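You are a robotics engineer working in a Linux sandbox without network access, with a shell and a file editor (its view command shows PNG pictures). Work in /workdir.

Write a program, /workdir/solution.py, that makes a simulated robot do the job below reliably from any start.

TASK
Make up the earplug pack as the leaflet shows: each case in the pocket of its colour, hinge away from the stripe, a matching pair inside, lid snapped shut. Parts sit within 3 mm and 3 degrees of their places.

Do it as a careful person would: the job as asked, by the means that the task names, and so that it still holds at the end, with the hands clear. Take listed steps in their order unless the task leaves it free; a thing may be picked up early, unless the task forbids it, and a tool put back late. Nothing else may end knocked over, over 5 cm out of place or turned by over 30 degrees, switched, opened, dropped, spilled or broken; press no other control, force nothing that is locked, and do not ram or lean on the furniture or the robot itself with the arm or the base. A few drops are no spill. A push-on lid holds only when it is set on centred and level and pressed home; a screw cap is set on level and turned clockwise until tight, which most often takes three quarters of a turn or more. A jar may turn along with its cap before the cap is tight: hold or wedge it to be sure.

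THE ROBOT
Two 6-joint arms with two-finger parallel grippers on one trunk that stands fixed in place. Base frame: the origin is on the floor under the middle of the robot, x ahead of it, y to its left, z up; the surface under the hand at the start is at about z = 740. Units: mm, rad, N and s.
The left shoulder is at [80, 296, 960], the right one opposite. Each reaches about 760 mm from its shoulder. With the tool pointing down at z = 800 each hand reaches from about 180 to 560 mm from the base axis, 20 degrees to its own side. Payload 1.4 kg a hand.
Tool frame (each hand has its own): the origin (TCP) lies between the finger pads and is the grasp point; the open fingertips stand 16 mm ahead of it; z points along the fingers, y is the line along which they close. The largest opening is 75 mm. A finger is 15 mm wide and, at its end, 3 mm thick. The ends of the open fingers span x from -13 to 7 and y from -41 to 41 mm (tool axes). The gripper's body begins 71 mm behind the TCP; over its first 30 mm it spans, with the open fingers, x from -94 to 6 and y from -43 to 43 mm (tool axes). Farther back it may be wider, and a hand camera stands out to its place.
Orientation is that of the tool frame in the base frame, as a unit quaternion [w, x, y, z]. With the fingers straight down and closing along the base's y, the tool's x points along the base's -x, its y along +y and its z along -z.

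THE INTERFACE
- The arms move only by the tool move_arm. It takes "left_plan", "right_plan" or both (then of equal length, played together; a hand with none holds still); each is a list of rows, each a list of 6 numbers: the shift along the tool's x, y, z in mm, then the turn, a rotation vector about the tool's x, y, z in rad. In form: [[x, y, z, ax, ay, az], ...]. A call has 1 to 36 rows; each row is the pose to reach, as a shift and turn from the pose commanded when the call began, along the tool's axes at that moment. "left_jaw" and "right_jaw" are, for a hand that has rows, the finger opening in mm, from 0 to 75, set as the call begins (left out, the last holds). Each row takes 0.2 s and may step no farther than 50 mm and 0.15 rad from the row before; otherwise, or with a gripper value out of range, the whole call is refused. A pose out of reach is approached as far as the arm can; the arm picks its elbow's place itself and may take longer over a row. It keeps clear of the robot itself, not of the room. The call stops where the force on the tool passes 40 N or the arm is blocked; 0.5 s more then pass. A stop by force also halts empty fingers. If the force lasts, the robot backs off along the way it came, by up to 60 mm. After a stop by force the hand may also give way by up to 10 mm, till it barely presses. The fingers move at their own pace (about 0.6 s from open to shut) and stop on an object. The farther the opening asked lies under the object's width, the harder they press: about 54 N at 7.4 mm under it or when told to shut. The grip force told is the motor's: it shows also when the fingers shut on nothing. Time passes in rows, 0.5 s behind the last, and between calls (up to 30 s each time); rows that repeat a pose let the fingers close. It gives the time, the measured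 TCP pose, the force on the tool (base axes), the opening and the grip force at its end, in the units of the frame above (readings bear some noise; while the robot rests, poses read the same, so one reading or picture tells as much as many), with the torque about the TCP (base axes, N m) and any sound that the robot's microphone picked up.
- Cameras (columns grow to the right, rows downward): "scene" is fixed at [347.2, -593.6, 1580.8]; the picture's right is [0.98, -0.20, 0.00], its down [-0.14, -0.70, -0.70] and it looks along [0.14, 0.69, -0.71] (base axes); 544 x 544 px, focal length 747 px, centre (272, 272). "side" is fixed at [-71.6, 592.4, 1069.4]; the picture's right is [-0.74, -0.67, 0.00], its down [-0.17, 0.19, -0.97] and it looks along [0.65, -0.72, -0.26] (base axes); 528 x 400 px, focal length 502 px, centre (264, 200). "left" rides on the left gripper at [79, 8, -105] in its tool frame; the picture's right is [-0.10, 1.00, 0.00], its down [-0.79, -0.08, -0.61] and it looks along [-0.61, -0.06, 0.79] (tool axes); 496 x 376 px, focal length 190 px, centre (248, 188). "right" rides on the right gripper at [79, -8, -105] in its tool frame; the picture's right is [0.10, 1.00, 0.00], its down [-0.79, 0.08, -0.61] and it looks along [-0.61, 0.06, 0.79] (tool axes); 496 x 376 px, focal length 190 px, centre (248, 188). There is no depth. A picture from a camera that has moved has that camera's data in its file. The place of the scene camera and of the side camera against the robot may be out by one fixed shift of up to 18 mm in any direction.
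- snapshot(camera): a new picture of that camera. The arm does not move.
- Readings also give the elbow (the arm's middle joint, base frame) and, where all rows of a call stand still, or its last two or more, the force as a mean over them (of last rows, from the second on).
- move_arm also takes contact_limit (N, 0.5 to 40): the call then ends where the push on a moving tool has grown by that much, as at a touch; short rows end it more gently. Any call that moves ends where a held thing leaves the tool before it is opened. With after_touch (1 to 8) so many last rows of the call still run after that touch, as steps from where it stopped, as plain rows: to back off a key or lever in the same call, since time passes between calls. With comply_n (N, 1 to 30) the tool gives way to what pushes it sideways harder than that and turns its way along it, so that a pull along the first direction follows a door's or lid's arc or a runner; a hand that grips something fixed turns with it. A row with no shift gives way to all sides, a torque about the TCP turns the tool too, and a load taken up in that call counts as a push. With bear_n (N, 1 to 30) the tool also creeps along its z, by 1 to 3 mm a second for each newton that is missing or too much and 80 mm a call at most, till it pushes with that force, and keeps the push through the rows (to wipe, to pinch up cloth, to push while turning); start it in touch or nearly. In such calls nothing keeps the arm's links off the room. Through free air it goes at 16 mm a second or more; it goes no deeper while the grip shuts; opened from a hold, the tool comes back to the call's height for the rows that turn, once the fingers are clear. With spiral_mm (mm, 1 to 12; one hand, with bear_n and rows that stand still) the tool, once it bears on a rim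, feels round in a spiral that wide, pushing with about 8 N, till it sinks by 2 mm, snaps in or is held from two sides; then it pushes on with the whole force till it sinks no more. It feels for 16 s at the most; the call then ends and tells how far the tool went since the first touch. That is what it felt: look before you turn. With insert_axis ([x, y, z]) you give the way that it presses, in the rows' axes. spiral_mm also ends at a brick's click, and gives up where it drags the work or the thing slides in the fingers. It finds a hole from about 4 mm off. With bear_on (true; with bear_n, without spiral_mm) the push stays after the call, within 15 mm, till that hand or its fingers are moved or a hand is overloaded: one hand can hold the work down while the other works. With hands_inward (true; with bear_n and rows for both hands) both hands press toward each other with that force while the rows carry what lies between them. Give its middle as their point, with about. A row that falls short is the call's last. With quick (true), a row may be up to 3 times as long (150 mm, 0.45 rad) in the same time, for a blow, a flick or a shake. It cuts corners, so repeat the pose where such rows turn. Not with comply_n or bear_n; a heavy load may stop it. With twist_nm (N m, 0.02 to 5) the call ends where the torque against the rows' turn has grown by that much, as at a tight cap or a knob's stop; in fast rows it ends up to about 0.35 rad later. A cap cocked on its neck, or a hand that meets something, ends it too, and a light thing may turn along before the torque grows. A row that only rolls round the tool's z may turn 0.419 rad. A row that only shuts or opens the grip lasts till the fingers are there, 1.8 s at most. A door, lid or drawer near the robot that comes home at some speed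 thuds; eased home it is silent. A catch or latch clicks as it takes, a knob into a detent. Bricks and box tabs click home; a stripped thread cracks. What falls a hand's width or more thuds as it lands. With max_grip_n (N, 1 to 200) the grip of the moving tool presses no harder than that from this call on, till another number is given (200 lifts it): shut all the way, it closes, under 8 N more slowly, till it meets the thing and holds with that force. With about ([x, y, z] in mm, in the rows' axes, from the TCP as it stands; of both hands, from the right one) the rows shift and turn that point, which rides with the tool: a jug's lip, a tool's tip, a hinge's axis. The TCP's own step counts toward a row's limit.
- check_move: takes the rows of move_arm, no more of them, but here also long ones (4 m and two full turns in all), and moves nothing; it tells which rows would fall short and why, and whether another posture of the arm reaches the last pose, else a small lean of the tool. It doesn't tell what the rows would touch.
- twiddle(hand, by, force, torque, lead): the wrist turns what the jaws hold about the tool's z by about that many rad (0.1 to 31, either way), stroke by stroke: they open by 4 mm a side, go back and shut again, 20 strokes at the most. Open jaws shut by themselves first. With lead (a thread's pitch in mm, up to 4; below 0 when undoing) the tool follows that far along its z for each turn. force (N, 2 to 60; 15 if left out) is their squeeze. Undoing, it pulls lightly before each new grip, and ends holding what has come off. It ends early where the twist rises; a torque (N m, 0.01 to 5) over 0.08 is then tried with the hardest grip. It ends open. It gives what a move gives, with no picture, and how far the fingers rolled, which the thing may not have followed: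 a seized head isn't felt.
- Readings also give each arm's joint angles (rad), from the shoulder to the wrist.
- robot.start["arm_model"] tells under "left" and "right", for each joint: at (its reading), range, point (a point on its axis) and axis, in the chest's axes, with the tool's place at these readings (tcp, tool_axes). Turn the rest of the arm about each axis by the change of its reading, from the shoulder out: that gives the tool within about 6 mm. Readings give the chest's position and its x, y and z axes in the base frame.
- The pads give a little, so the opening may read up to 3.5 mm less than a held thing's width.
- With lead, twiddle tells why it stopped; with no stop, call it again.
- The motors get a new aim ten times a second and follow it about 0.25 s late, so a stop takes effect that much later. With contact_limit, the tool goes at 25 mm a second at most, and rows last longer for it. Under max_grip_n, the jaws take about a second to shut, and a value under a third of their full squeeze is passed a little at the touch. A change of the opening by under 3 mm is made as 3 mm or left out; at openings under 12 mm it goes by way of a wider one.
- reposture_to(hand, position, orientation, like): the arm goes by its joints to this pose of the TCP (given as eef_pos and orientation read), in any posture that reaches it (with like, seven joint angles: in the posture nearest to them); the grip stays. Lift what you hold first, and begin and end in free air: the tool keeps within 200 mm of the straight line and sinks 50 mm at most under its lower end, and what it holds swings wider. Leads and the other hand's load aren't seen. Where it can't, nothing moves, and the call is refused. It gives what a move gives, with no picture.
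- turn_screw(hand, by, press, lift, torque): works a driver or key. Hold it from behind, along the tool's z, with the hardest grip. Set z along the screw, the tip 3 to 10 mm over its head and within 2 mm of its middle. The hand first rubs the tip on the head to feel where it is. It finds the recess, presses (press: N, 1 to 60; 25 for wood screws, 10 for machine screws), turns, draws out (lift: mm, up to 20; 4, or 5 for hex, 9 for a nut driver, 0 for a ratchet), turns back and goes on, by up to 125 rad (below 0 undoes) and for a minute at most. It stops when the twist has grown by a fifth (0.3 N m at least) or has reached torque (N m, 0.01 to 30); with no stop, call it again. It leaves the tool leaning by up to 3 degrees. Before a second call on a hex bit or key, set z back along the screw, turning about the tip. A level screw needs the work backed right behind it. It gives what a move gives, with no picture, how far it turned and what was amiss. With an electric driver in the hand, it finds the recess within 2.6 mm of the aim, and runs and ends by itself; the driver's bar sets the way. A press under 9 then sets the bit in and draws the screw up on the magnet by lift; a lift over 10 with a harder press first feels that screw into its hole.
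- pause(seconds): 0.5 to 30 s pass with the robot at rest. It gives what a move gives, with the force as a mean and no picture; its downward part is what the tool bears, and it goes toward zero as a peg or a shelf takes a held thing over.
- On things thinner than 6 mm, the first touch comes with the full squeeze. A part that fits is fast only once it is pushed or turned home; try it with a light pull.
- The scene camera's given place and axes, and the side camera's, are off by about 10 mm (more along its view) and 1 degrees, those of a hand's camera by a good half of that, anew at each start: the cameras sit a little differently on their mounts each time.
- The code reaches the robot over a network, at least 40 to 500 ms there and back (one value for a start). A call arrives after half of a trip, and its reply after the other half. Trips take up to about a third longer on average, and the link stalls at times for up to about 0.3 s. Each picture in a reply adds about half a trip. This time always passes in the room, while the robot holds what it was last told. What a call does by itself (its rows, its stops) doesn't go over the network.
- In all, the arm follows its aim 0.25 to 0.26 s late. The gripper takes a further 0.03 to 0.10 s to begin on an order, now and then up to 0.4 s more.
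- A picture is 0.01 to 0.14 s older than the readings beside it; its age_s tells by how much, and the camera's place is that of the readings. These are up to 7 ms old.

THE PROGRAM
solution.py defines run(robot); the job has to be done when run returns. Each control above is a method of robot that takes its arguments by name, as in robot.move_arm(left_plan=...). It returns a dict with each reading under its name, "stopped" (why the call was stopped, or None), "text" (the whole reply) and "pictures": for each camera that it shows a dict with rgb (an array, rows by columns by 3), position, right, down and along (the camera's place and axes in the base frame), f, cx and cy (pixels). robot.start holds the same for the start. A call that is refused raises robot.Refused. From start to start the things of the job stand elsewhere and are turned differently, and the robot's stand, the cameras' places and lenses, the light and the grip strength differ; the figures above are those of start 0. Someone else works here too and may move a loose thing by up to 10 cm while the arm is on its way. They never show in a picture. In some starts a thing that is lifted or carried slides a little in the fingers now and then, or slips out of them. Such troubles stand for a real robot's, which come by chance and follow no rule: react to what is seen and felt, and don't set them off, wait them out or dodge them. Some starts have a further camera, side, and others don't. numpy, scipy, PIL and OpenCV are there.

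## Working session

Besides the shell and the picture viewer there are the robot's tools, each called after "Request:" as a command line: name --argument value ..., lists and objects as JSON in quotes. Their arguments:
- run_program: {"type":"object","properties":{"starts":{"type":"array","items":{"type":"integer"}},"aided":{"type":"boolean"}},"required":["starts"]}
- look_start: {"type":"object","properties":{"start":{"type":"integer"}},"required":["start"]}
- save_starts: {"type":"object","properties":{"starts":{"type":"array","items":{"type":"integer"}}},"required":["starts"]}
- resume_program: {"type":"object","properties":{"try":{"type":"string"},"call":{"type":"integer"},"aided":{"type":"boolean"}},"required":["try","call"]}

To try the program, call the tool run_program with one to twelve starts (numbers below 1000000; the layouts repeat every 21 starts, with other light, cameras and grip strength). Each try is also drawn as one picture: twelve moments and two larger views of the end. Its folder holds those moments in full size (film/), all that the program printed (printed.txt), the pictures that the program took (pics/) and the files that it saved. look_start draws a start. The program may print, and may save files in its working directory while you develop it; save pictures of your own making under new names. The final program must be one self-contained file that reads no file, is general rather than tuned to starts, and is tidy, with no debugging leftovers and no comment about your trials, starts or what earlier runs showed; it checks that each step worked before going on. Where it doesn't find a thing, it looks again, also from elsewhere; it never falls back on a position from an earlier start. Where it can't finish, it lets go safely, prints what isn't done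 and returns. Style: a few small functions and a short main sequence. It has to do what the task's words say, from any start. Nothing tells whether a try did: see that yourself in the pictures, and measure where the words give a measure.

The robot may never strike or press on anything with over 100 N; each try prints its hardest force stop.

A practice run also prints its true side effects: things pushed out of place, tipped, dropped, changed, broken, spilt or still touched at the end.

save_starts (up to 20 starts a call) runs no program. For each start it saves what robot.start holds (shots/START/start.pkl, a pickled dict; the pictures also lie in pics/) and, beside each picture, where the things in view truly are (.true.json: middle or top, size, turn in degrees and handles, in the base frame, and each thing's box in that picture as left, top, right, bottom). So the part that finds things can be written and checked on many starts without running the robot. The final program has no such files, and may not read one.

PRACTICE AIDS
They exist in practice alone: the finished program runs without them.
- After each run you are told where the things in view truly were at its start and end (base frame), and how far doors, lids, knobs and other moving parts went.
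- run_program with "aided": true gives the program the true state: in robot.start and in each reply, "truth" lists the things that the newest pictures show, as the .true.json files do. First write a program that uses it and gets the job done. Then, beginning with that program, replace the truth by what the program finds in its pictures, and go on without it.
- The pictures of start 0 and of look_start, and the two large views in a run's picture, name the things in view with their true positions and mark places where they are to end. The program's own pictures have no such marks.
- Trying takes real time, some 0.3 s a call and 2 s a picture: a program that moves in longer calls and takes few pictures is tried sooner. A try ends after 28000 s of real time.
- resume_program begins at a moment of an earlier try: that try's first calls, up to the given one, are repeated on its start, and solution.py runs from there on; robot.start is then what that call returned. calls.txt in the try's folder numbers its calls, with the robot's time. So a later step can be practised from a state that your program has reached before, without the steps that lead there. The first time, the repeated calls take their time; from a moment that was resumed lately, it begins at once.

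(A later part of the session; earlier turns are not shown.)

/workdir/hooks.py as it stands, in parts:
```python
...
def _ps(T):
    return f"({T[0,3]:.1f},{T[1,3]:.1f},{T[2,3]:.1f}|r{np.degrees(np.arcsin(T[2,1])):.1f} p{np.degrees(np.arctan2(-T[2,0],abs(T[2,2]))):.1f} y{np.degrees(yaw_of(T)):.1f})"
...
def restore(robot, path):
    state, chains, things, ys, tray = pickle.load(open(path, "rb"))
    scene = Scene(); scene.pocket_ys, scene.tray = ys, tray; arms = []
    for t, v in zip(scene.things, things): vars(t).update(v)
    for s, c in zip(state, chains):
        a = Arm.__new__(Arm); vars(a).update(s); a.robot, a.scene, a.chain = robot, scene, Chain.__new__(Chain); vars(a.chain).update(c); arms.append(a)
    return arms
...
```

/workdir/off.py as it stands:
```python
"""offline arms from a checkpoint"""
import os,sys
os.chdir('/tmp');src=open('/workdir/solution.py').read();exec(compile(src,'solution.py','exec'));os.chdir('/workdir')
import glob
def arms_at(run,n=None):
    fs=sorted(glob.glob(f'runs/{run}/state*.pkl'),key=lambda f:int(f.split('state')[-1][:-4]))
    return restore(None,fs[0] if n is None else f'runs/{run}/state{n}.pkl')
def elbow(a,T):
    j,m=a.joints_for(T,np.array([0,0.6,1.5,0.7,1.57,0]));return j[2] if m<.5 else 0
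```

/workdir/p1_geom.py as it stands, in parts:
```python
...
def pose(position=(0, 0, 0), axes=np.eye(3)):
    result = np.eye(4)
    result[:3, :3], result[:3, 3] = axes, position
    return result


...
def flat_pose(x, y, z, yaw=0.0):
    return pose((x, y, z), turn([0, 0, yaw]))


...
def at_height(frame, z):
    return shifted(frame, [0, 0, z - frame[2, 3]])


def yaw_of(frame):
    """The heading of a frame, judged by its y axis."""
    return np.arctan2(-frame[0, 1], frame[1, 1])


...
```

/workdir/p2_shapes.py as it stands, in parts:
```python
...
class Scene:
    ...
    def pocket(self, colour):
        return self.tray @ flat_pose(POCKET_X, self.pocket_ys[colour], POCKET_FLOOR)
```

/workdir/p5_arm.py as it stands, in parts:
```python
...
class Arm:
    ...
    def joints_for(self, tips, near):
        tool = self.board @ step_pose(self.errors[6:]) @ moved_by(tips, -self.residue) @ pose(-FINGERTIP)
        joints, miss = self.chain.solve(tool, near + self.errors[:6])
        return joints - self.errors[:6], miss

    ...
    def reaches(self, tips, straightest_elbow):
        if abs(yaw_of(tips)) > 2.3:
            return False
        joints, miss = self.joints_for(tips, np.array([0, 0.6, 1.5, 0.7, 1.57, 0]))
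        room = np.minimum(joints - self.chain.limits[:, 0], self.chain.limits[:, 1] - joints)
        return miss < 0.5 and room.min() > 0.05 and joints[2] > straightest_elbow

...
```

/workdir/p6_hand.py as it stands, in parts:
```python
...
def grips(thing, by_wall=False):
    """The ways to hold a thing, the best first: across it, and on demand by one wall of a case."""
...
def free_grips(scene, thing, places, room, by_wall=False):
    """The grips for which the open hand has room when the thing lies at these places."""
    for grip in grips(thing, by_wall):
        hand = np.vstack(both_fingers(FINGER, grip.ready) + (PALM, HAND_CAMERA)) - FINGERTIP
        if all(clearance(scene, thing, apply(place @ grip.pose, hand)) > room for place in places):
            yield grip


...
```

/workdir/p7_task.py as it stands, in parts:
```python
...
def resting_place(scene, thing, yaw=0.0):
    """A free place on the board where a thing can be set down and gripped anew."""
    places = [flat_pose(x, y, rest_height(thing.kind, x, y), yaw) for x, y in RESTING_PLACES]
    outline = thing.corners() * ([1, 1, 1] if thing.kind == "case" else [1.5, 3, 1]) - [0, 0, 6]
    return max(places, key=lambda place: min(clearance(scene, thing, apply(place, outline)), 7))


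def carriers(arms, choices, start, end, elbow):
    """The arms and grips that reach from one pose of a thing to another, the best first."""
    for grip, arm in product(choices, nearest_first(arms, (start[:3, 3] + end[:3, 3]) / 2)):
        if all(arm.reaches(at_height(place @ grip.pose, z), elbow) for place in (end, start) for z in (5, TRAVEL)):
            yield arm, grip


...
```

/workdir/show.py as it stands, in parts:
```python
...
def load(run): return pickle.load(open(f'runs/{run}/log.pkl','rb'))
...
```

View /workdir/start0/pics/000_scene.png

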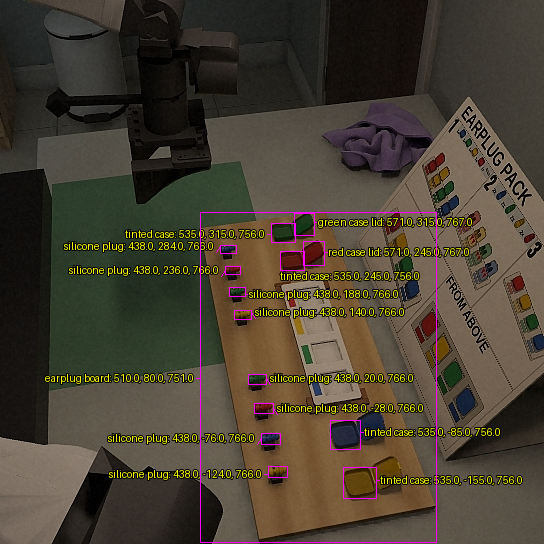

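```bash
cd /workdir && ls shots/0 shots/0/pics; python - <<'E'
import json,glob
for f in sorted(glob.glob('shots/0/pics/*scene*.true.json')):
    j=json.load(open(f))
    for u in (j if isinstance(j,list) else j.get('things',j)): print(u)
E
```

```text
shots/0:
pics
start.pkl

shots/0/pics:
000_left.json
000_left.png
000_left.true.json
000_right.json
000_right.png
000_right.true.json
000_scene.json
000_scene.png
000_scene.true.json
000_side.json
000_side.png
000_side.true.json
{'name': 'tinted case', 'centre': [535.0, 245.0, 756.0], 'size': [35.0, 35.0, 10.0], 'yaw': -90.0, 'tilt': 0, 'foot_top_z': [751.0, 762.0], 'box': [280, 251, 304, 270]}
{'name': 'silicone plug', 'centre': [438.0, -28.0, 766.0], 'size': [11.0, 24.0, 11.0], 'yaw': -90.0, 'tilt': 0, 'foot_top_z': [760.0, 771.0], 'box': [254, 403, 273, 413]}
{'name': 'silicone plug', 'centre': [438.0, 236.0, 766.0], 'size': [11.0, 24.0, 11.0], 'yaw': -90.0, 'tilt': 0, 'foot_top_z': [760.0, 771.0], 'box': [225, 266, 240, 274]}
{'name': 'tinted case', 'centre': [535.0, -155.0, 756.0], 'size': [35.0, 35.0, 10.0], 'yaw': -90.0, 'tilt': 0, 'foot_top_z': [751.0, 762.0], 'box': [343, 467, 376, 498]}
{'name': 'silicone plug', 'centre': [438.0, 140.0, 766.0], 'size': [11.0, 24.0, 11.0], 'yaw': -90.0, 'tilt': 0, 'foot_top_z': [760.0, 771.0], 'box': [234, 310, 251, 319]}
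{'name': 'silicone plug', 'centre': [438.0, -124.0, 766.0], 'size': [11.0, 24.0, 11.0], 'yaw': -90.0, 'tilt': 0, 'foot_top_z': [760.0, 771.0], 'box': [268, 466, 287, 477]}
{'name': 'tinted case', 'centre': [535.0, 315.0, 756.0], 'size': [35.0, 35.0, 10.0], 'yaw': -90.0, 'tilt': 0, 'foot_top_z': [751.0, 762.0], 'box': [271, 223, 295, 242]}
{'name': 'silicone plug', 'centre': [438.0, 188.0, 766.0], 'size': [11.0, 24.0, 11.0], 'yaw': -90.0, 'tilt': 0, 'foot_top_z': [760.0, 771.0], 'box': [229, 287, 245, 296]}
{'name': 'silicone plug', 'centre': [438.0, 20.0, 766.0], 'size': [11.0, 24.0, 11.0], 'yaw': -90.0, 'tilt': 0, 'foot_top_z': [760.0, 771.0], 'box': [248, 374, 266, 384]}
{'name': 'tinted case', 'centre': [535.0, -85.0, 756.0], 'size': [35.0, 35.0, 10.0], 'yaw': -90.0, 'tilt': 0, 'foot_top_z': [751.0, 762.0], 'box': [330, 420, 360, 449]}
{'name': 'silicone plug', 'centre': [438.0, -76.0, 766.0], 'size': [11.0, 24.0, 11.0], 'yaw': -90.0, 'tilt': 0, 'foot_top_z': [760.0, 771.0], 'box': [261, 433, 280, 444]}
{'name': 'silicone plug', 'centre': [438.0, 284.0, 766.0], 'size': [11.0, 24.0, 11.0], 'yaw': -90.0, 'tilt': 0, 'foot_top_z': [760.0, 771.0], 'box': [220, 245, 236, 253]}
{'name': 'red case lid', 'centre': [571.0, 245.0, 767.0], 'handles': [[584.0, 245.0, 780.0]], 'moves': 'turns', 'axis': [0.0, 1.0, 0.0], 'pivot': [553.0, 245.0, 761.0], 'now': 146.3, 'shut_open': [0.0, 170.0], 'box': [303, 241, 324, 265]}
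{'name': 'green case lid', 'centre': [571.0, 315.0, 767.0], 'handles': [[584.0, 315.0, 780.0]], 'moves': 'turns', 'axis': [0.0, 1.0, 0.0], 'pivot': [553.0, 315.0, 761.0], 'now': 146.3, 'shut_open': [0.0, 170.0], 'box': [294, 213, 314, 235]}
{'name': 'earplug board', 'centre': [510.0, 80.0, 751.0], 'size': [560.0, 220.0, 22.0], 'yaw': -90.0, 'tilt': 0, 'foot_top_z': [740.0, 762.0], 'box': [200, 212, 436, 542]}
{'name': 'yellow pyjama top', 'centre': [480.0, -566.0, 768.0], 'corners': [[389.0, -488.0, 753.0], [465.0, -677.0, 751.0], [597.0, -614.0, 748.0], [485.0, -466.0, 778.0]], 'top_z': 813.0, 'own_corners': [[417.0, -548.0, 742.0], [446.0, -635.0, 742.0], [476.0, -662.0, 741.0], [436.0, -483.0, 741.0]], 'lies_open': 0.2, 'neck': [580.0, -586.0, 742.0]}
```

```bash
cd /workdir && cat t45.py; echo ------; cat t59.py; echo ------; cat pl.py; echo -----; python t45.py 038 2>&1 | tail -60
```

```text
"""end state of every run: cases, lids, plugs (from the last truths in log.pkl)"""
from show import *
def end(run):
    L=load(run);B=[np.array(u['centre']) for d in L for u in d.get('truth') or [] if u['name']=='earplug board'][0]
    out={}
    for d in L:
        T=d.get('truth') or []
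        for c in [u for u in T if u['name']=='tinted case']:
            cb=np.array(c['centre'])-B
            if abs(cb[0]-35)>4 or abs(cb[1])>90: continue
            ps=sorted(((*np.subtract(u['centre'],c['centre'])[1::-1],u['yaw']-c['yaw'],u['tilt']) for u in T if u['name']=='silicone plug' and np.abs(np.subtract(u['centre'],c['centre'])[:2]).max()<15),reverse=True)
            if len(ps)==2: out[3-int(round((cb[1]+82.5)/55))]=ps
    return out
R=[end(f.split('/')[-2]) for f in sorted(glob.glob(f'runs/{sys.argv[1]}*/log.pkl'))]
for k in range(4):
  for j in range(2):
    A=np.array([r[k][j] for r in R if k in r]);g=np.abs(A[:,2])<15
    print(k,j,len(A),'y',np.median(A[:,0]),A[g,0].std().round(1),'x',np.median(A[:,1]),A[g,1].std().round(1),'yaw',A[:,2].astype(int))
------
from t37 import *
for r in sys.argv[1:]:
  T=table(r.split(','));print(r,len(T))
  for k in(1,2):
    A=np.array([(t['z'],t['b'][3],t['a'][3],t['e'][3],abs(t['a'][1]),abs(t['e'][1]),t['e'][0],t['a'][4]>20,t['e'][4]>20) for t in T if t['k']==k and abs(t['e'][3])<30 and abs(t['a'][3])<30])
    for lo,hi in((0,15.5),(15.5,16.2),(16.2,17),(17,30)):
        B=A[(A[:,0]>=lo)&(A[:,0]<hi)]
        if len(B): print(f" plug{k} z{lo}-{hi} n{len(B):2d} before {B[:,1].mean():.1f}±{B[:,1].std():.1f} after {B[:,2].mean():.1f}±{B[:,2].std():.1f} end {B[:,3].mean():.1f}±{B[:,3].std():.1f} >3:{(abs(B[:,3])>3).sum()} rolled {B[:,7].sum():.0f}>{B[:,8].sum():.0f} y {B[:,5].mean():.1f}±{B[:,5].std():.1f} x {B[:,6].mean():.1f}±{B[:,6].std():.1f}")
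------
"""time course of plugs inside the cases: python pl.py 021_start8"""
from show import *
def course(run):
    L=load(run);B=None;last={};out={}
    for d in L:
        if 'look' not in d: continue
        T=d['truth'] or []
        for u in T:
            if u['name']=='earplug board': B=np.array(u['centre'])
        for c in [u for u in T if u['name']=='tinted case']:
            cb=np.array(c['centre'])-B
            if abs(cb[0]-35)>4 or abs(cb[1])>90: continue
            k=int(round((cb[1]+82.5)/55))
            lid=[u['now'] for u in T if u['name'].endswith('lid') and abs(u['pivot'][1]-c['centre'][1])<10]
            ps=sorted(((*np.subtract(u['centre'],c['centre'])[1::-1].astype(int),int(u['yaw']+90),u['tilt']) for u in T if u['name']=='silicone plug' and np.abs(np.subtract(u['centre'],c['centre'])[:2]).max()<15 and u['centre'][2]-c['centre'][2]<4.5),reverse=True)
            s=' '.join(f'y{p[0]} x{p[1]} {p[2]}°'+(f' r{p[3]}' if p[3] else '')+';' for p in ps)+(f' L{lid[0]:.0f}' if lid and lid[0]<100 else '')
            key=(tuple(p[2] for p in ps),bool(lid and lid[0]<100))
            if len(ps)>=len(last.get(k,((),))[0]) and ps and key!=last.get(k): out.setdefault(k,[]).append(f"{d['look']}: {s}");last[k]=key
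    return out
if __name__=='__main__':
    for k,v in course(sys.argv[1]).items(): print(k,' | '.join(v))
-----
0 0 11 y 6.0 2.1 x 0.0 1.9 yaw [ 3  1  0  0  0  1  2 -2  2 -1  0]
0 1 11 y -8.0 0.7 x 1.0 0.7 yaw [-3  1  0  1  0  1  2 -2  3  7  0]
1 0 12 y 8.0 1.6 x -1.0 1.6 yaw [ 0 -1 -5  0  7  4 -1  3  3  4  0  0]
1 1 12 y -7.0 1.0 x 0.0 1.2 yaw [ 4  2 -4 -5  3 -1 -2  4  2  0  1  1]
2 0 12 y 7.5 2.1 x 0.0 1.7 yaw [ 8  2  1  2 -9  0  1  0  0 -1 -1  3]
2 1 12 y -9.0 0.6 x 0.0 1.5 yaw [-2  2 -2  0 -1 -3  1  2 -2 -3  2  1]
3 0 12 y 7.0 1.7 x -1.5 1.2 yaw [2 0 1 1 3 2 5 8 0 0 2 1]
3 1 12 y -8.0 1.2 x 1.0 1.3 yaw [-2  5 -3  1  7  3 -1 -2  1  0 -1  1]
```

```bash
cd /workdir && cat tt.py; python - <<'E'
import pickle,numpy as np
for run in ['042_start1057','042_start1052','042_start1054','042_start1058']:
    L=pickle.load(open(f'runs/{run}/log.pkl','rb'));b=None;last={}
    print(run)
    for d in L:
        if d.get('truth'):
            T=d['truth']
            B=[u for u in T if u['name']=='earplug board']
            if B and b is None: b=np.array(B[0]['centre'])
            for u in T:
                if u['name']=='silicone plug':
                    c=np.array(u['centre'])-b
                    k=int(round((abs(c[1])-60)/48))*1+ (10 if c[1]<0 else 0)
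                    s=(tuple(c.round()),round(u['yaw']+90),u['tilt'])
                    if k in last and (np.abs(np.subtract(last[k][0],s[0])).max()>1 or abs(last[k][1]-s[1])>1): print('  ',d['look'],k,last[k],'->',s)
                    last[k]=s
E
```

```text
"""truth near a board point at given looks: python tt.py RUN x y n1 n2 (range)"""
from show import *
run=sys.argv[1];x,y,a,b=map(float,sys.argv[2:6]);R=float(sys.argv[6]) if len(sys.argv)>6 else 26
B=None;last=None
for d in load(run):
    for u in d.get('truth') or []:
        if u['name']=='earplug board' and B is None: B=np.array(u['centre'])
    if 'look' in d and a<=d['look']<=b:
        o=[]
        for u in d['truth']:
            p=np.subtract(u.get('pivot',u['centre']),B)
            if np.abs(p[:2]-[x,y]).max()<R and u['name']!='earplug board': o.append(f"{u['name'].split()[-1]}({p[0]:.0f},{p[1]:.0f},{p[2]:.0f}|"+(f"{u['now']:.0f})" if 'now' in u else f"{u['yaw']+90:.0f},t{u['tilt']})"))
        o=' '.join(sorted(o))
        if o!=last: print(d['look'],d['tips'][:3,3].round(0),f"w{d['w']:.0f}",o)
        last=o
042_start1057
042_start1052
   129 10 ((np.float64(-72.0), np.float64(-60.0), np.float64(15.0)), 0, 0) -> ((np.float64(-76.0), np.float64(-59.0), np.float64(15.0)), 9, 0)
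042_start1054
   40 1 ((np.float64(-72.0), np.float64(108.0), np.float64(15.0)), 0, 0) -> ((np.float64(-76.0), np.float64(108.0), np.float64(15.0)), -8, 0)
042_start1058
   64 1 ((np.float64(-72.0), np.float64(108.0), np.float64(15.0)), -1, 0) -> ((np.float64(-73.0), np.float64(107.0), np.float64(15.0)), -6, 0)
```

```bash
cd /workdir && python tt.py 042_start1057 -72 108 0 300 20 | cut -c1-150 | awk 'NF>5' | tail -3; echo; sed -n '/^ 11[5-9] /,/^ 130 /p' runs/042_start1052/log.txt | head -40 | cut -c1-220; echo; sed -n '/^  3[0-9] /,/^  41 /p' runs/042_start1054/log.txt | head -30 | cut -c1-170; echo; sed -n '/^  5[3-9] /,/^  65 /p' runs/042_start1058/log.txt | head -30| cut -c1-170
```

```text
6 [-38.  96. 138.] w75 plug(-72,108,15|0,t0)

 115 r 7r (-10.3,-227.3,13.5|r0.5 p28.5 y-73.2) dq[  0 -18   0   0   0   0] miss[-1  1 -2  2  0  0] w12.1 F[3 1 0] 
 116 r 8r (-10.9,-227.7,45.8|r0.4 p28.5 y-73.2) dq[ -1 -44 -48  92   0  -1] miss[ 0  1  1 -4  0 -1] w12.1 F[-1  0  0] 
SCATTERED
SEAT_CASE yellow
PICK right yellow case
 117 r 30r (21.2,-234.5,43.4|r0.1 p27.7 y0.8) dq[ -103  -191   382  -720  -352 -1440] miss[-1 -4  1 -1  4  0] w47.2 F[4 1 0] 
 118 look (22.0,-235.1,43.7|r0.0 p27.8 y0.9) jump[ 0.7 -0.6  0.3] sh 0.96 chi 1.1 tray[0.6 0.3] c0.3
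       yellow case (25.0,-235.5,-0.0|r0.0 p0.0 y0.7) d[0. 0. 0.] lid 147 sh 0.00 ov 0.00 TRUE [ -28.  -237.    -0.2] t0 y197
       spot yellow case (-27.4,-237.1,-0.0|r0.0 p0.0 y-162.6) 0.74 
       spot yellow case (-64.7,-249.5,0.0|r0.0 p-0.0 y17.7) 0.67 ON LID
TROUBLE in pick the yellow case isn't where it was
SEAT_CASE yellow
SEARCH yellow case
 119 r 11r (-46.1,-135.9,55.5|r-0.0 p11.9 y-0.1) dq[ 208  142 -352  492  -38  244] miss[  0 -10  20 -12   0  -2] w13.3 F[3 2 1] 
 120 look (-46.3,-136.0,55.3|r-0.1 p11.9 y-0.1) jump[-0.3 -0.  -0.2] sh 0.94 chi 0.8 tray[0.5 0.3] c0.1
       spot yellow case (-28.0,-237.5,0.0|r0.0 p0.0 y-163.4) 0.92 
       spot yellow case (-65.0,-251.0,0.0|r0.0 p-0.0 y16.1) 0.59 ON LID
PICK right yellow case
 121 r 31r (-11.8,-230.1,47.0|r0.3 p28.2 y-73.5) dq[-112   29    4  212  381 1190] miss[ 0  3  2 -1 -4 -2] w16.0 F[3 2 1] 
 122 look (-12.1,-229.7,46.9|r0.2 p28.0 y-73.5) jump[-0.3  0.4 -0. ] sh 0.99 chi 1.0 tray[0.3 0.3] c1.3
       yellow case (-27.7,-237.7,0.0|r0.0 p0.0 y-164.7) d[ 0.2 -0.2  0. ] lid 147 sh 0.78 ov 0.90 TRUE [ -28.  -237.    -0.2] t0 y197
 123 r 9r (-13.2,-230.8,6.3|r-0.2 p28.2 y-74.9) dq[ -1  65  41 -92  -2  23] miss[-1 -5  3 -5 -2 -5] w16.0 F[-3 -1  0] 
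 124 look (-12.5,-230.2,6.7|r-0.1 p28.1 y-74.9) jump[0.7 0.6 0.4] sh 0.96 chi 1.4 tray[0.3 0.3] c1.3
       yellow case (-28.0,-237.0,-0.0|r0.0 p0.0 y-163.9) d[-0.3  0.7 -0. ] lid 147 sh 0.79 ov 0.86 TRUE [ -28.  -237.    -0.2] t0 y197
 125 r 6r (-11.7,-229.8,7.5|r0.2 p28.1 y-74.9) dq[0 0 0 0 0 0] miss[0 2 0 2 0 0] w1.6 F[ 0 -1  0] 
SET_DOWN right yellow case (-55.0,0.0,0.0|r0.0 p-0.0 y-0.0)
 126 r 8r (-11.2,-229.7,46.0|r0.2 p28.1 y-74.8) dq[ -1 -53 -55 108   0  -1] miss[ 0  1  3 -2  0  1] w1.6 F[1 0 0] 
 127 r 36r (-60.9,-36.4,47.4|r-0.1 p28.6 y64.1) dq[  307    34   -51  -399  -853 -2521] miss[  37  148 -280  252 -162 -401] w0.4 F[0 0 0] {'stopped': 'stopped in row 25 (right hand): the held thing left the tool; the com
TROUBLE in set_down the right arm stopped: stopped in row 25 (right hand): the held thing left the tool; the commanded pose is now the measured one
SET_DOWN right yellow case (-55.0,0.0,0.0|r0.0 p-0.0 y-0.0)
 128 r 14r (-71.7,-0.7,45.5|r-0.1 p28.3 y89.8) dq[  37  148 -280  252 -162 -401] miss[-2  1 -1  6  0 -6] w0.4 F[ 2  2 -1] 
 129 look (-71.3,-3.2,45.3|r-0.1 p28.0 y89.5) jump[ 0.4 -2.5 -0.2] sh 0.95 chi 2.4 tray[0.3 0.3] c1.3
       yellow case (-54.6,-1.1,38.5|r-0.1 p0.1 y-0.6) d[-0.  -0.  -0.2] lid 147 sh 0.02 ov 0.01 TRUE [-48.  -74.   -0.2] t0 y-45
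 130 r 9r (-72.2,-1.9,11.0|r0.0 p28.0 y90.1) dq[  2  50  45 -92  -4  -6] miss[-1 -2  3 -2  0  1] w0.4 F[4 3 1] 

  30 l 3r (-33.7,118.4,6.8|r-0.6 p27.6 y-77.0) dq[0 0 0 0 0 0] miss[0 0 0 0 0 0] w44.1 F[1 0 0] 
  31 l 7r (-31.4,116.0,14.2|r0.1 p28.2 y-77.1) dq[  0 -17   0   0   0   0] miss[-2 -1  0  0  0  0] w44.1 F[0 1 0] 
  32 l 8r (-31.1,115.6,44.6|r0.0 p28.2 y-77.1) dq[  0 -55 -36  91   0   0] miss[ 0 -3  4 -2  0  0] w44.1 F[ 1  1 -1] 
SCATTERED
SEAT_CASE red
PICK left red case
  33 l 31r (20.7,164.6,44.4|r0.2 p27.8 y-0.7) dq[ -38   31  -44  -95  567 1190] miss[-3 -2  3 -6 -2  0] w47.1 F[-2  1  0] 
  34 look (20.3,162.6,44.5|r0.1 p27.8 y-0.9) jump[-0.4 -2.   0.1] sh 0.87 chi 1.2 tray[0.1 0.1] c0.8
       red case (25.1,165.4,0.0|r-0.0 p-0.0 y-0.5) d[0. 0. 0.] lid 147 sh 0.00 ov 0.00 TRUE [ 25.  235.   -0.2] t0 y0
       spot red case (-32.4,118.3,-0.0|r0.0 p0.0 y-73.4) 0.61 
       spot red case (-19.7,74.7,-0.0|r0.0 p-0.0 y103.6) 0.60 ON LID
TROUBLE in pick the red case isn't where it was
SEAT_CASE red
SEARCH red case
  35 l 13r (-53.3,17.2,54.8|r-0.2 p19.8 y-0.1) dq[ 296  235 -520  467   34  326] miss[-1 -2  2 -1  6  1] w15.4 F[ 4 -4  1] 
  36 look (-52.1,18.8,53.8|r0.0 p19.8 y-0.1) jump[ 1.2  1.6 -0.9] sh 0.91 chi 1.6 tray[0.  0.1] c0.9
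       spot red case (-32.2,118.5,0.0|r-0.0 p0.0 y-77.2) 0.86 
       spot red case (-16.5,80.8,0.0|r-0.0 p-0.0 y109.8) 0.58 ON LID
PICK left red case
  37 l 32r (-33.4,121.5,46.1|r0.0 p28.0 y-77.3) dq[ -272  -286   591  -380  -597 -1523] miss[-1  3 -1 -3  0  2] w47.3 F[2 0 0] 
  38 look (-33.1,121.6,47.3|r0.1 p28.0 y-77.2) jump[0.3 0.1 1.2] sh 0.91 chi 1.2 tray[0.1 0. ] c1.1
       red case (-31.8,118.3,-0.0|r-0.0 p0.0 y-77.1) d[ 0.3 -0.2 -0. ] lid 147 sh 0.78 ov 0.87 TRUE [-32.  118.   -0.2] t0 y-76
  39 l 9r (-34.8,121.8,6.0|r-0.4 p27.7 y-77.1) dq[   1   76   38 -113    0    2] miss[-1 -2 -2 -4  0 -1] w47.3 F[3 0 0] 
  40 look (-34.3,122.3,5.9|r-0.4 p27.6 y-77.0) jump[ 0.5  0.5 -0.2] sh 0.87 chi 1.4 tray[0. 0.] c1.1
       red case (-32.0,118.1,-0.0|r-0.0 p0.0 y-77.1) d[-0.1 -0.1 -0. ] lid 147 sh 0.80 ov 0.85 TRUE [-32.  118.   -0.2] t0 y-76
  41 l 6r (-32.7,121.4,6.2|r-0.1 p27.9 y-77.0) dq[ 0  0  0 -8 -2  0] miss[ 0  0  0 -1 -2  0] w47.3 F[-2  0  1] 

  53 r 32r (-53.8,134.6,46.2|r0.1 p38.1 y26.2) dq[1159 1037 -955 -546  329  674] miss[ 0 -1  7 -4  1  1] w15.2 F[1 3 0] 
  54 look (-53.0,134.5,46.1|r0.1 p38.1 y26.1) jump[ 0.8 -0.1 -0.1] sh 0.90 chi 1.2 tray[ 0.3 -0.1] c0.6
       red case (-44.2,120.3,0.0|r0.0 p0.0 y-64.4) d[0.1 0.1 0. ] lid 147 sh 0.67 ov 0.72 TRUE [-45.  121.   -0.2] t0 y-64
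       spot red case (-44.2,120.1,-0.0|r-0.0 p0.0 y-64.2) 0.67 
       spot red case (-22.6,83.5,-0.0|r0.0 p0.0 y108.4) 0.56 ON LID
  55 r 9r (-53.7,133.9,8.5|r0.1 p38.0 y25.7) dq[  5  59  41 -94   8  11] miss[ 2  3 -3  2  3  2] w15.2 F[-2 -4  1] 
  56 look (-53.1,134.4,9.4|r0.1 p38.1 y25.8) jump[0.6 0.5 0.8] sh 0.65 chi 1.6 tray[0.4 0. ] c0.6
       red case (-45.7,120.0,-0.0|r0.0 p0.0 y-63.4) d[-1.5 -0.3 -0. ] lid 147 sh 0.64 ov 0.57 TRUE [-45.  121.   -0.2] t0 y-64
  57 r 6r (-57.1,133.7,7.1|r0.8 p36.8 y26.5) dq[ -4   0   0  15 -27  -3] miss[-1  0 -1  3 -1 -1] w15.2 F[3 6 1] 
  58 look (-58.8,134.0,6.2|r0.7 p36.7 y26.7) jump[-1.7  0.3 -0.9] sh 0.61 chi 2.1 tray[0.4 0.1] c0.8
       red case (-45.9,119.8,-0.0|r0.0 p0.0 y-63.1) d[-0.2 -0.2 -0. ] lid 147 sh 0.63 ov 0.55 TRUE [-45.  121.   -0.2] t0 y-64
  59 r 6r (-58.2,132.7,6.3|r-0.0 p36.8 y26.6) dq[ 0  0  0  0 11 -4] miss[-2  0  0 -2 -1  1] w15.2 F[0 0 0] 
  60 look (-57.3,132.6,6.5|r0.1 p36.9 y26.5) jump[ 0.9 -0.2  0.3] sh 0.62 chi 0.9 tray[0.4 0.1] c0.7
       red case (-45.8,120.1,-0.0|r-0.0 p0.0 y-63.6) d[0.1 0.3 0. ] lid 147 sh 0.58 ov 0.54 TRUE [-45.  121.   -0.2] t0 y-64
  61 r 6r (-57.3,132.6,6.5|r0.1 p36.9 y26.5) dq[0 0 0 0 0 0] miss[0 0 0 0 0 0] w1.1 F[0 1 0] 
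SET_DOWN right red case (-55.0,0.0,0.0|r0.0 p-0.0 y-0.0)
  62 r 8r (-57.3,132.9,44.4|r0.2 p36.8 y26.5) dq[ -2 -58 -44 102  -1  -2] miss[ 0 -2  3 -1  1 -2] w1.1 F[4 6 0] 
  63 r 27r (-71.8,-4.7,45.7|r0.2 p36.8 y90.0) dq[ -325  -329   602   -98  -792 -1245] miss[ 0 -1  5 -7  0 -1] w1.1 F[ 0 -1  0] 
  64 look (-72.1,-4.6,46.6|r0.2 p36.9 y89.9) jump[-0.3  0.1  0.9] sh 0.94 chi 1.1 tray[0.4 0.1] c1.4
       red case (-55.4,0.1,40.0|r-0.0 p0.1 y0.5) d[-0.  0.  0.] lid 147 sh 0.83 ov 0.76 TRUE [-56.    2.   39.8] t0 y0
  65 r 9r (-71.1,-4.3,13.0|r-0.2 p37.0 y90.0) dq[   2   70   35 -107    1   -1] miss[ 0  4 -2  3 -1 -1] w1.1 F[-1  0  0] 
```

```bash
cd /workdir && sed -n '1,/^  76 /p' runs/042_start1052/log.txt | grep -v "^ *[0-9]* [lr] " | cut -c1-170 | tail -42
```

```text
       red case (-54.2,0.9,38.0|r0.4 p0.0 y0.2) d[ 0.  -0.   0.3] lid 147 sh 0.87 ov 0.79 TRUE [-55.    1.   37.8] t0 y0
PICK right red case
  33 look (-56.1,-0.1,42.8|r-0.5 p32.7 y-0.2) jump[1.9 0.3 0. ] sh 0.92 chi 2.0 tray[ 0.3 -0. ] c0.6
       red case (-57.6,0.2,-0.0|r0.0 p0.0 y1.4) d[-2.6  0.2 -0. ] lid 147 sh 0.91 ov 0.82 TRUE [-58.    1.   -0.2] t0 y0
  35 look (-61.3,0.1,7.5|r-0.0 p32.8 y1.4) jump[ 0.2 -0.6  1. ] sh 0.75 chi 1.8 tray[0.5 0. ] c0.1
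       red case (-57.0,0.4,-0.0|r0.0 p0.0 y1.0) d[ 0.6  0.2 -0. ] lid 147 sh 0.73 ov 0.72 TRUE [-58.    1.   -0.2] t0 y0
  37 look (-61.5,0.8,6.8|r0.9 p32.0 y1.0) jump[-0.5  0.4 -0.1] sh 0.80 chi 1.3 tray[0.6 0. ] c0.2
       red case (-57.0,0.2,-0.0|r0.0 p0.0 y0.7) d[ 0.  -0.2 -0. ] lid 147 sh 0.71 ov 0.74 TRUE [-58.    1.   -0.2] t0 y0
SET_DOWN right red case (-35.0,0.0,0.0|r0.0 p-0.0 y90.0)
  41 look (-34.9,-5.6,44.4|r0.0 p31.6 y89.8) jump[-0.5 -0.1  0.2] sh 0.98 chi 1.6 tray[0.7 0. ] c1.3
       red case (-34.9,-1.1,37.5|r0.0 p0.8 y90.5) d[ 0.  -0.  -0.1] lid 147 sh 0.87 ov 0.83 TRUE [-35.   -2.   37.8] t1 y90
PICK left red case
  50 pause 
  50 look (-18.5,5.4,44.0|r-0.2 p27.8 y-89.6) jump[0.8 1.7 0.4] sh 0.98 chi 2.2 tray[0.5 0.1] c2.0
       red case (-35.6,-1.0,0.0|r-0.0 p0.0 y90.3) d[-0.6 -1.   0. ] lid 147 sh 0.80 ov 0.88 TRUE [-36.   -2.   -0.2] t0 y90
  53 pause 
  53 look (-17.6,2.9,6.0|r-0.1 p28.0 y-89.8) jump[-0.4  0.4 -0.7] sh 0.94 chi 2.2 tray[ 0.1 -0. ] c1.8
       red case (-36.1,-1.7,0.0|r0.0 p0.0 y90.1) d[-0.5 -0.7  0. ] lid 147 sh 0.76 ov 0.76 TRUE [-36.   -2.   -0.2] t0 y90
  55 look (-18.2,2.1,6.3|r-0.4 p28.2 y-89.5) jump[ 0.4 -0.   0.5] sh 0.95 chi 1.6 tray[ 0.2 -0.1] c1.7
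       red case (-35.8,-2.0,0.0|r0.0 p-0.0 y90.7) d[ 0.2 -0.3  0. ] lid 147 sh 0.71 ov 0.77 TRUE [-36.   -2.   -0.2] t0 y90
SET_DOWN left red case (71.0,141.4,0.0|r0.0 p-0.0 y169.6)
  59 look (69.4,156.5,45.3|r-0.2 p28.3 y-10.6) jump[-0.5 -2.2 -0.9] sh 0.97 chi 1.9 tray[ 0.2 -0. ] c0.5
       red case (70.2,139.3,39.3|r0.2 p-0.3 y169.1) d[-0.  -0.   0.2] lid 147 sh 0.86 ov 0.75 TRUE [ 70.  140.   39.8] t0 y169
SCATTERED
SEAT_CASE red
PICK left red case
  66 look (21.3,167.1,43.0|r-0.1 p27.8 y-0.6) jump[0.3 1.6 0.6] sh 0.94 chi 0.9 tray[ 0.3 -0.1] c0.5
       red case (32.1,166.6,-0.0|r-0.0 p0.0 y-13.0) d[ 7.   1.4 -0. ] lid 147 sh 0.14 ov 0.38 TRUE [ 67.  143.    8.8] t34 y166
       spot red case (73.3,141.2,-0.0|r-0.0 p-0.0 y165.0) 0.84 ON LID
       spot red case (73.3,141.2,-0.0|r-0.0 p-0.0 y165.0) 0.84 ON LID
TROUBLE in pick the red case isn't where it was
SEAT_CASE red
SEARCH red case
  68 look (39.2,38.2,53.0|r0.2 p19.9 y-0.2) jump[-1.4 -1.6 -1.1] sh 0.93 chi 2.1 tray[ 0.1 -0.1] c0.5
       spot red case (73.4,141.5,0.0|r-0.0 p-0.0 y165.7) 0.85 ON LID
       spot red case (73.4,141.5,0.0|r-0.0 p-0.0 y165.7) 0.85 ON LID
ROCK_BACK left red case
  70 look (65.6,143.2,53.4|r-0.2 p34.8 y0.1) jump[0.3 0.1 0.3] sh 0.97 chi 1.0 tray[0.3 0. ] c0.6
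TROUBLE in seat_case no arm reaches the red case
SEAT_CASE red
SEARCH red case
  76 look (40.2,39.9,54.9|r-0.1 p20.0 y-0.2) jump[-0.4 -0.3  0.2] sh 0.95 chi 1.3 tray[0.3 0.1] c0.7
```

```bash
cd /workdir && cat t61.py; cat dev.py | head -30; ls runs/042_start1052/*.pkl; sed -n '/^  70 look/,/^  78 /p' runs/042_start1052/log.txt | cut -c1-170
```

```text
"""offline: plan for randomly moved cases"""
from off import *
from off import _ps
from multiprocessing import Pool
HOME=dict(red=165,green=235,blue=-165,yellow=-235)
def job(a):
    run,seed=a;rng=np.random.default_rng(seed);A=arms_at(run);sc=A[0].scene
    k=rng.integers(4)
    for i,c in enumerate(COLOURS):
        t=sc.cases[c];t.lost=False;t.pose=sc.pocket(c) if i<k else flat_pose(25,HOME[c],0)
    t=sc.cases[COLOURS[k]]
    while 1:
        d,th,yaw=rng.uniform(45,95),rng.uniform(0,6.28),rng.uniform(-3.14,3.14)
        t.pose=flat_pose(25+d*np.cos(th),HOME[t.colour]+d*np.sin(th),0,yaw)
        if (np.abs(apply(t.pose,(14,0,0))[:2])<BOARD_HALF-3).all() and (np.abs(t.pose[:2,3])<BOARD_HALF-5).all() and clearance(sc,t,apply(t.pose,t.corners()))>0.5: break
    p=_ps(t.pose);steps=[]
    try:
        for _ in range(4):
            arm,g,s=plan(A,t,sc.pocket(t.colour))
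            hand=np.vstack(both_fingers(FINGER,g.ready)+(PALM,HAND_CAMERA))-FINGERTIP
            steps.append((g.width,round(clearance(sc,t,apply(t.pose@g.pose,hand)),1),round(arm.joints_for(t.pose@g.pose,np.array([0,.6,1.5,.7,1.57,0]))[0][2],2)))
            if s is None: return run,t.colour,p,steps,None
            t.pose=s
        return run,t.colour,p,steps,'many'
    except Trouble as e: return run,t.colour,p,steps,str(e)
R=Pool(2).map(job,[(r,s*7+i) for i,r in enumerate(['038_start1029','038_start1030','038_start1032','038_start1033']) for s in range(int(sys.argv[1]))])
print(len(R),'fail',sum(r[4] is not None for r in R),'wall',sum(any(s[0]<5 for s in r[3]) for r in R),'steps',np.bincount([len(r[3]) for r in R]),'tight',sum(any(s[1]<0 for s in r[3]) for r in R),'straight',sum(any(s[2]<.62 for s in r[3]) for r in R))
for r in R:
    if r[4] or any(s[1]<0 for s in r[3]): print(*r)
import pickle,json,glob,time,os,sys
for _f in ('p1_geom','p2_shapes','p3_view','p4_find'): exec(compile(open(f'/workdir/{_f}.py').read(),_f+'.py','exec'))
from mont import up,gam,grid,scatter
np.set_printoptions(precision=2,suppress=True,linewidth=200)
def qm(q): return Rotation.from_quat([q[1],q[2],q[3],q[0]]).as_matrix()
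def handpics(run):
    L=pickle.load(open(f'runs/{run}/log.pkl','rb'))
    return [dict(tag=d['tag'],side=c,pic=p,read=pose(*d['read']),jaw=d['jaw'],q=d['q'],run=run) for d in L[1:] for c,p in d.get('pictures',{}).items() if c in('left','right') and 'read' in d]
def startpics(i):
    s=pickle.load(open(f'shots/{i}/start.pkl','rb'))
    return [dict(tag='s',side=c,pic=s['pictures'][c],read=pose(s[c+'_eef_pos'],qm(s[c+'_orientation'])),jaw=s[c+'_gripper_width'],run=i) for c in('left','right')]
def boardy(i):
    ys=[t['centre'][1] for f in glob.glob(f'shots/{i%21}/pics/*.true.json') for t in json.load(open(f))['things'] if t['name']=='tinted case']
    return (min(ys)+max(ys))/2
def draw(view,outs,s=2,g=0.7,meas=3):
    im=gam(up(view.rgb[:,:,::-1].astype(np.uint8),s),g).copy()
    for o in outs:
        if len(o.pixels)==0: continue
        gap,tr=find_edges(view,o.pixels,o.normals,o.inside,meas)
        for p,n,d,t in zip(o.pixels,o.normals,gap,tr):
            c=(0,255,0) if t>0.3 and abs(d)<1 else (0,0,255) if t>0.3 else (255,0,255)
            a=((p+0.5)*s-0.5)
            if s>=4: cv2.circle(im,tuple(np.round(a).astype(int).tolist()),1,c,-1)
            else: im[int(np.clip(round(a[1]),0,im.shape[0]-1)),int(np.clip(round(a[0]),0,im.shape[1]-1))]=c
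    return im
def ortho(view,xr,yr,z,s):
    X,Y=np.meshgrid(np.arange(xr[1],xr[0],-1/s),np.arange(yr[1],yr[0],-1/s),indexing='ij')
    return sample(view.rgb,view.pixels(np.stack([X,Y,0*X+z],-1)),cv2.INTER_CUBIC).clip(0,255)
def rect(x0,x1,y0,y1,z,n=(1,1)):
    c=np.array([[x0,y0,z],[x0,y1,z],[x1,y1,z],[x1,y0,z]],float)
runs/042_start1052/log.pkl
runs/042_start1052/state166.pkl
runs/042_start1052/state208.pkl
runs/042_start1052/state249.pkl
runs/042_start1052/state82.pkl
  70 look (65.6,143.2,53.4|r-0.2 p34.8 y0.1) jump[0.3 0.1 0.3] sh 0.97 chi 1.0 tray[0.3 0. ] c0.6
  71 l 10r (66.7,143.6,30.7|r-0.2 p34.9 y0.2) dq[  0  43  27 -70   0   0] miss[ 1 -2  6 -3  0  0] w12.9 F[2 0 0] 
  72 l 8r (64.8,143.4,18.1|r-0.2 p34.7 y0.2) dq[  1  22  17 -40   0   1] miss[ 0  1 -1 -4  0 -1] w12.9 F[-1  0  1] 
  73 l 13r (96.7,136.1,15.8|r-0.2 p34.7 y0.1) dq[   5  118 -216   98    3    4] miss[ 1 -1  1 -1  1  2] w12.9 F[-4  1  0] 
  74 l 7r (97.2,135.9,45.3|r-0.2 p34.6 y0.1) dq[  0 -51 -30  81   0   0] miss[ 0 -2  6 -5  0  0] w12.9 F[3 0 0] 
TROUBLE in seat_case no arm reaches the red case
SEAT_CASE red
SEARCH red case
  75 l 10r (40.6,40.1,54.8|r-0.2 p19.9 y-0.1) dq[ 187  109 -324  483   23  193] miss[-1 -6 10 -4  4  0] w12.9 F[-3  1  0] 
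  76 look (40.2,39.9,54.9|r-0.1 p20.0 y-0.2) jump[-0.4 -0.3  0.2] sh 0.95 chi 1.3 tray[0.3 0.1] c0.7
       spot red case (72.5,142.2,0.0|r-0.0 p0.0 y165.8) 0.89 
       spot red case (36.5,155.6,0.0|r0.0 p-0.0 y-16.3) 0.59 ON LID
TROUBLE in seat_case no arm reaches the red case
SEAT_CASE red
SEARCH red case
  77 l 6r (40.6,40.8,54.9|r0.0 p20.1 y-0.2) dq[-3 -5 10 -5  2 -1] miss[-2 -3  6 -1  0  2] w12.9 F[ 0  0 -1] 
  78 look (40.9,41.7,54.6|r0.0 p20.1 y-0.1) jump[ 0.2  0.8 -0.3] sh 0.95 chi 0.5 tray[0.4 0.2] c0.6
```

```bash
cd /workdir && cat off.py; cat > t62.py <<'E'
from off import *
from off import _ps
A=restore(None,'runs/042_start1052/state82.pkl');sc=A[0].scene;t=sc.cases['red'];t.lost=False;t.pose=flat_pose(72.5,142.2,0,np.radians(165.8))
goal=sc.pocket('red')
for yaw in (0,90,-90,180,45,135):
    stop=resting_place(sc,t,np.radians(yaw))
    a=[(arm.side,g.width,round(np.degrees(yaw_of(stop@g.pose)))) for arm,g in carriers(A,free_grips(sc,t,[stop],-99),stop,goal,.45)]
    b=[(arm.side,g.width,round(np.degrees(yaw_of(t.pose@g.pose)))) for arm,g in carriers(A,free_grips(sc,t,[t.pose,stop],-99,True),t.pose,stop,.45)]
    print(yaw,_ps(stop),set(a),set(b))
for g in grips(t,True):
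    T=t.pose@g.pose
    print(g.width,_ps(T),[a.reaches(at_height(T,5),.45) for a in A],[np.round(a.joints_for(T,np.array([0,.6,1.5,.7,1.57,0]))[0],2) for a in A][0]) if abs(yaw_of(T))<2.3 else 0
E
python t62.py
```

```text
"""offline arms from a checkpoint"""
import os,sys
os.chdir('/tmp');src=open('/workdir/solution.py').read();exec(compile(src,'solution.py','exec'));os.chdir('/workdir')
import glob
def arms_at(run,n=None):
    fs=sorted(glob.glob(f'runs/{run}/state*.pkl'),key=lambda f:int(f.split('state')[-1][:-4]))
    return restore(None,fs[0] if n is None else f'runs/{run}/state{n}.pkl')
def elbow(a,T):
    j,m=a.joints_for(T,np.array([0,0.6,1.5,0.7,1.57,0]));return j[2] if m<.5 else 0
0 (-55.0,0.0,0.0|r0.0 p-0.0 y-0.0) {('left', 34.3, 0)} set()
90 (-35.0,0.0,0.0|r0.0 p-0.0 y90.0) set() {('left', 1.0, -14), ('left', 34.3, -14)}
-90 (-35.0,0.0,0.0|r0.0 p0.0 y-90.0) {('left', 34.3, -90)} set()
180 (-55.0,0.0,0.0|r0.0 p-0.0 y180.0) set() {('left', 1.0, -14), ('left', 34.3, -14)}
45 (-55.0,0.0,0.0|r0.0 p-0.0 y45.0) {('left', 34.3, 45)} set()
135 (-55.0,0.0,0.0|r0.0 p-0.0 y135.0) set() {('left', 1.0, -14), ('left', 34.3, -14)}
34.3 (69.6,142.9,6.5|r0.0 p28.0 y-14.2) [np.True_, np.False_] [ 0.1  0.9  1.4  0.4  1.5 -0.1]
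34.3 (69.6,142.9,6.5|r0.0 p33.0 y-14.2) [np.True_, np.False_] [ 0.1  0.9  1.5  0.2  1.5 -0.1]
34.3 (69.6,142.9,6.5|r0.0 p38.0 y-14.2) [np.True_, np.False_] [ 0.1  0.8  1.6  0.1  1.5 -0.1]
34.3 (69.6,142.9,6.5|r0.0 p43.0 y-14.2) [np.True_, np.False_] [ 0.1  0.8  1.8 -0.1  1.5 -0.1]
34.3 (69.6,142.9,6.5|r0.0 p15.0 y-14.2) [np.True_, np.False_] [ 0.1  1.2  0.8  0.9  1.5 -0.1]
34.3 (69.6,142.9,6.5|r0.0 p5.0 y-14.2) [np.False_, np.False_] [ 0.1  1.8  0.3  1.6  1.6 -0.1]
1.0 (89.4,141.0,6.5|r0.0 p28.0 y-104.2) [np.False_, np.False_] [ 0.1  1.8  0.3  1.6  1.1 -1.8]
1.0 (89.4,141.0,6.5|r0.0 p33.0 y-104.2) [np.False_, np.False_] [ 0.   1.4  0.3  1.6  1.  -1.8]
1.0 (89.4,141.0,6.5|r0.0 p38.0 y-104.2) [np.False_, np.False_] [ 0.   1.5  0.6  1.5  0.9 -1.9]
1.0 (89.4,141.0,6.5|r0.0 p43.0 y-104.2) [np.False_, np.False_] [-0.   1.6  0.3  1.6  0.8 -1.9]
1.0 (89.4,141.0,6.5|r0.0 p15.0 y-104.2) [np.False_, np.False_] [ 0.1  1.8  0.3  1.6  1.3 -1.7]
1.0 (89.4,141.0,6.5|r0.0 p5.0 y-104.2) [np.False_, np.False_] [ 0.2  1.7  0.3  1.6  1.5 -1.6]
1.0 (88.0,135.2,6.5|r0.0 p28.0 y75.8) [np.False_, np.False_] [0.2 1.4 0.3 1.4 2.  1.5]
1.0 (88.0,135.2,6.5|r0.0 p33.0 y75.8) [np.False_, np.False_] [0.3 1.7 0.3 1.6 2.1 1.6]
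1.0 (88.0,135.2,6.5|r0.0 p38.0 y75.8) [np.False_, np.False_] [0.3 1.5 0.3 1.5 2.2 1.6]
1.0 (88.0,135.2,6.5|r0.0 p43.0 y75.8) [np.False_, np.False_] [0.3 1.6 0.3 1.6 2.3 1.6]
1.0 (88.0,135.2,6.5|r0.0 p15.0 y75.8) [np.False_, np.False_] [0.1 1.7 0.3 1.6 1.8 1.5]
1.0 (88.0,135.2,6.5|r0.0 p5.0 y75.8) [np.False_, np.False_] [0.1 1.4 0.4 1.4 1.6 1.4]
1.0 (65.5,126.7,6.5|r0.0 p28.0 y-14.2) [np.True_, np.False_] [ 0.2  0.9  1.4  0.4  1.5 -0.1]
1.0 (65.5,126.7,6.5|r0.0 p33.0 y-14.2) [np.True_, np.False_] [ 0.2  0.9  1.5  0.2  1.5 -0.1]
1.0 (65.5,126.7,6.5|r0.0 p38.0 y-14.2) [np.True_, np.False_] [ 0.2  0.8  1.6  0.1  1.5 -0.1]
1.0 (65.5,126.7,6.5|r0.0 p43.0 y-14.2) [np.True_, np.False_] [ 0.2  0.8  1.8 -0.1  1.5 -0.1]
1.0 (65.5,126.7,6.5|r0.0 p15.0 y-14.2) [np.True_, np.False_] [ 0.2  1.2  0.8  0.9  1.5 -0.1]
1.0 (65.5,126.7,6.5|r0.0 p5.0 y-14.2) [np.False_, np.False_] [ 0.2  1.4  0.3  1.4  1.6 -0.1]
1.0 (73.7,159.1,6.5|r0.0 p28.0 y-14.2) [np.True_, np.False_] [ 0.1  0.9  1.3  0.4  1.5 -0.1]
1.0 (73.7,159.1,6.5|r0.0 p33.0 y-14.2) [np.True_, np.False_] [ 0.1  0.9  1.5  0.2  1.5 -0.1]
1.0 (73.7,159.1,6.5|r0.0 p38.0 y-14.2) [np.True_, np.False_] [ 0.1  0.8  1.6  0.1  1.5 -0.1]
1.0 (73.7,159.1,6.5|r0.0 p43.0 y-14.2) [np.True_, np.False_] [ 0.1  0.8  1.7 -0.1  1.4 -0.1]
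1.0 (73.7,159.1,6.5|r0.0 p15.0 y-14.2) [np.True_, np.False_] [ 0.1  1.2  0.8  0.9  1.5 -0.1]
1.0 (73.7,159.1,6.5|r0.0 p5.0 y-14.2) [np.False_, np.False_] [ 0.1  1.4  0.3  1.4  1.6 -0.1]
```

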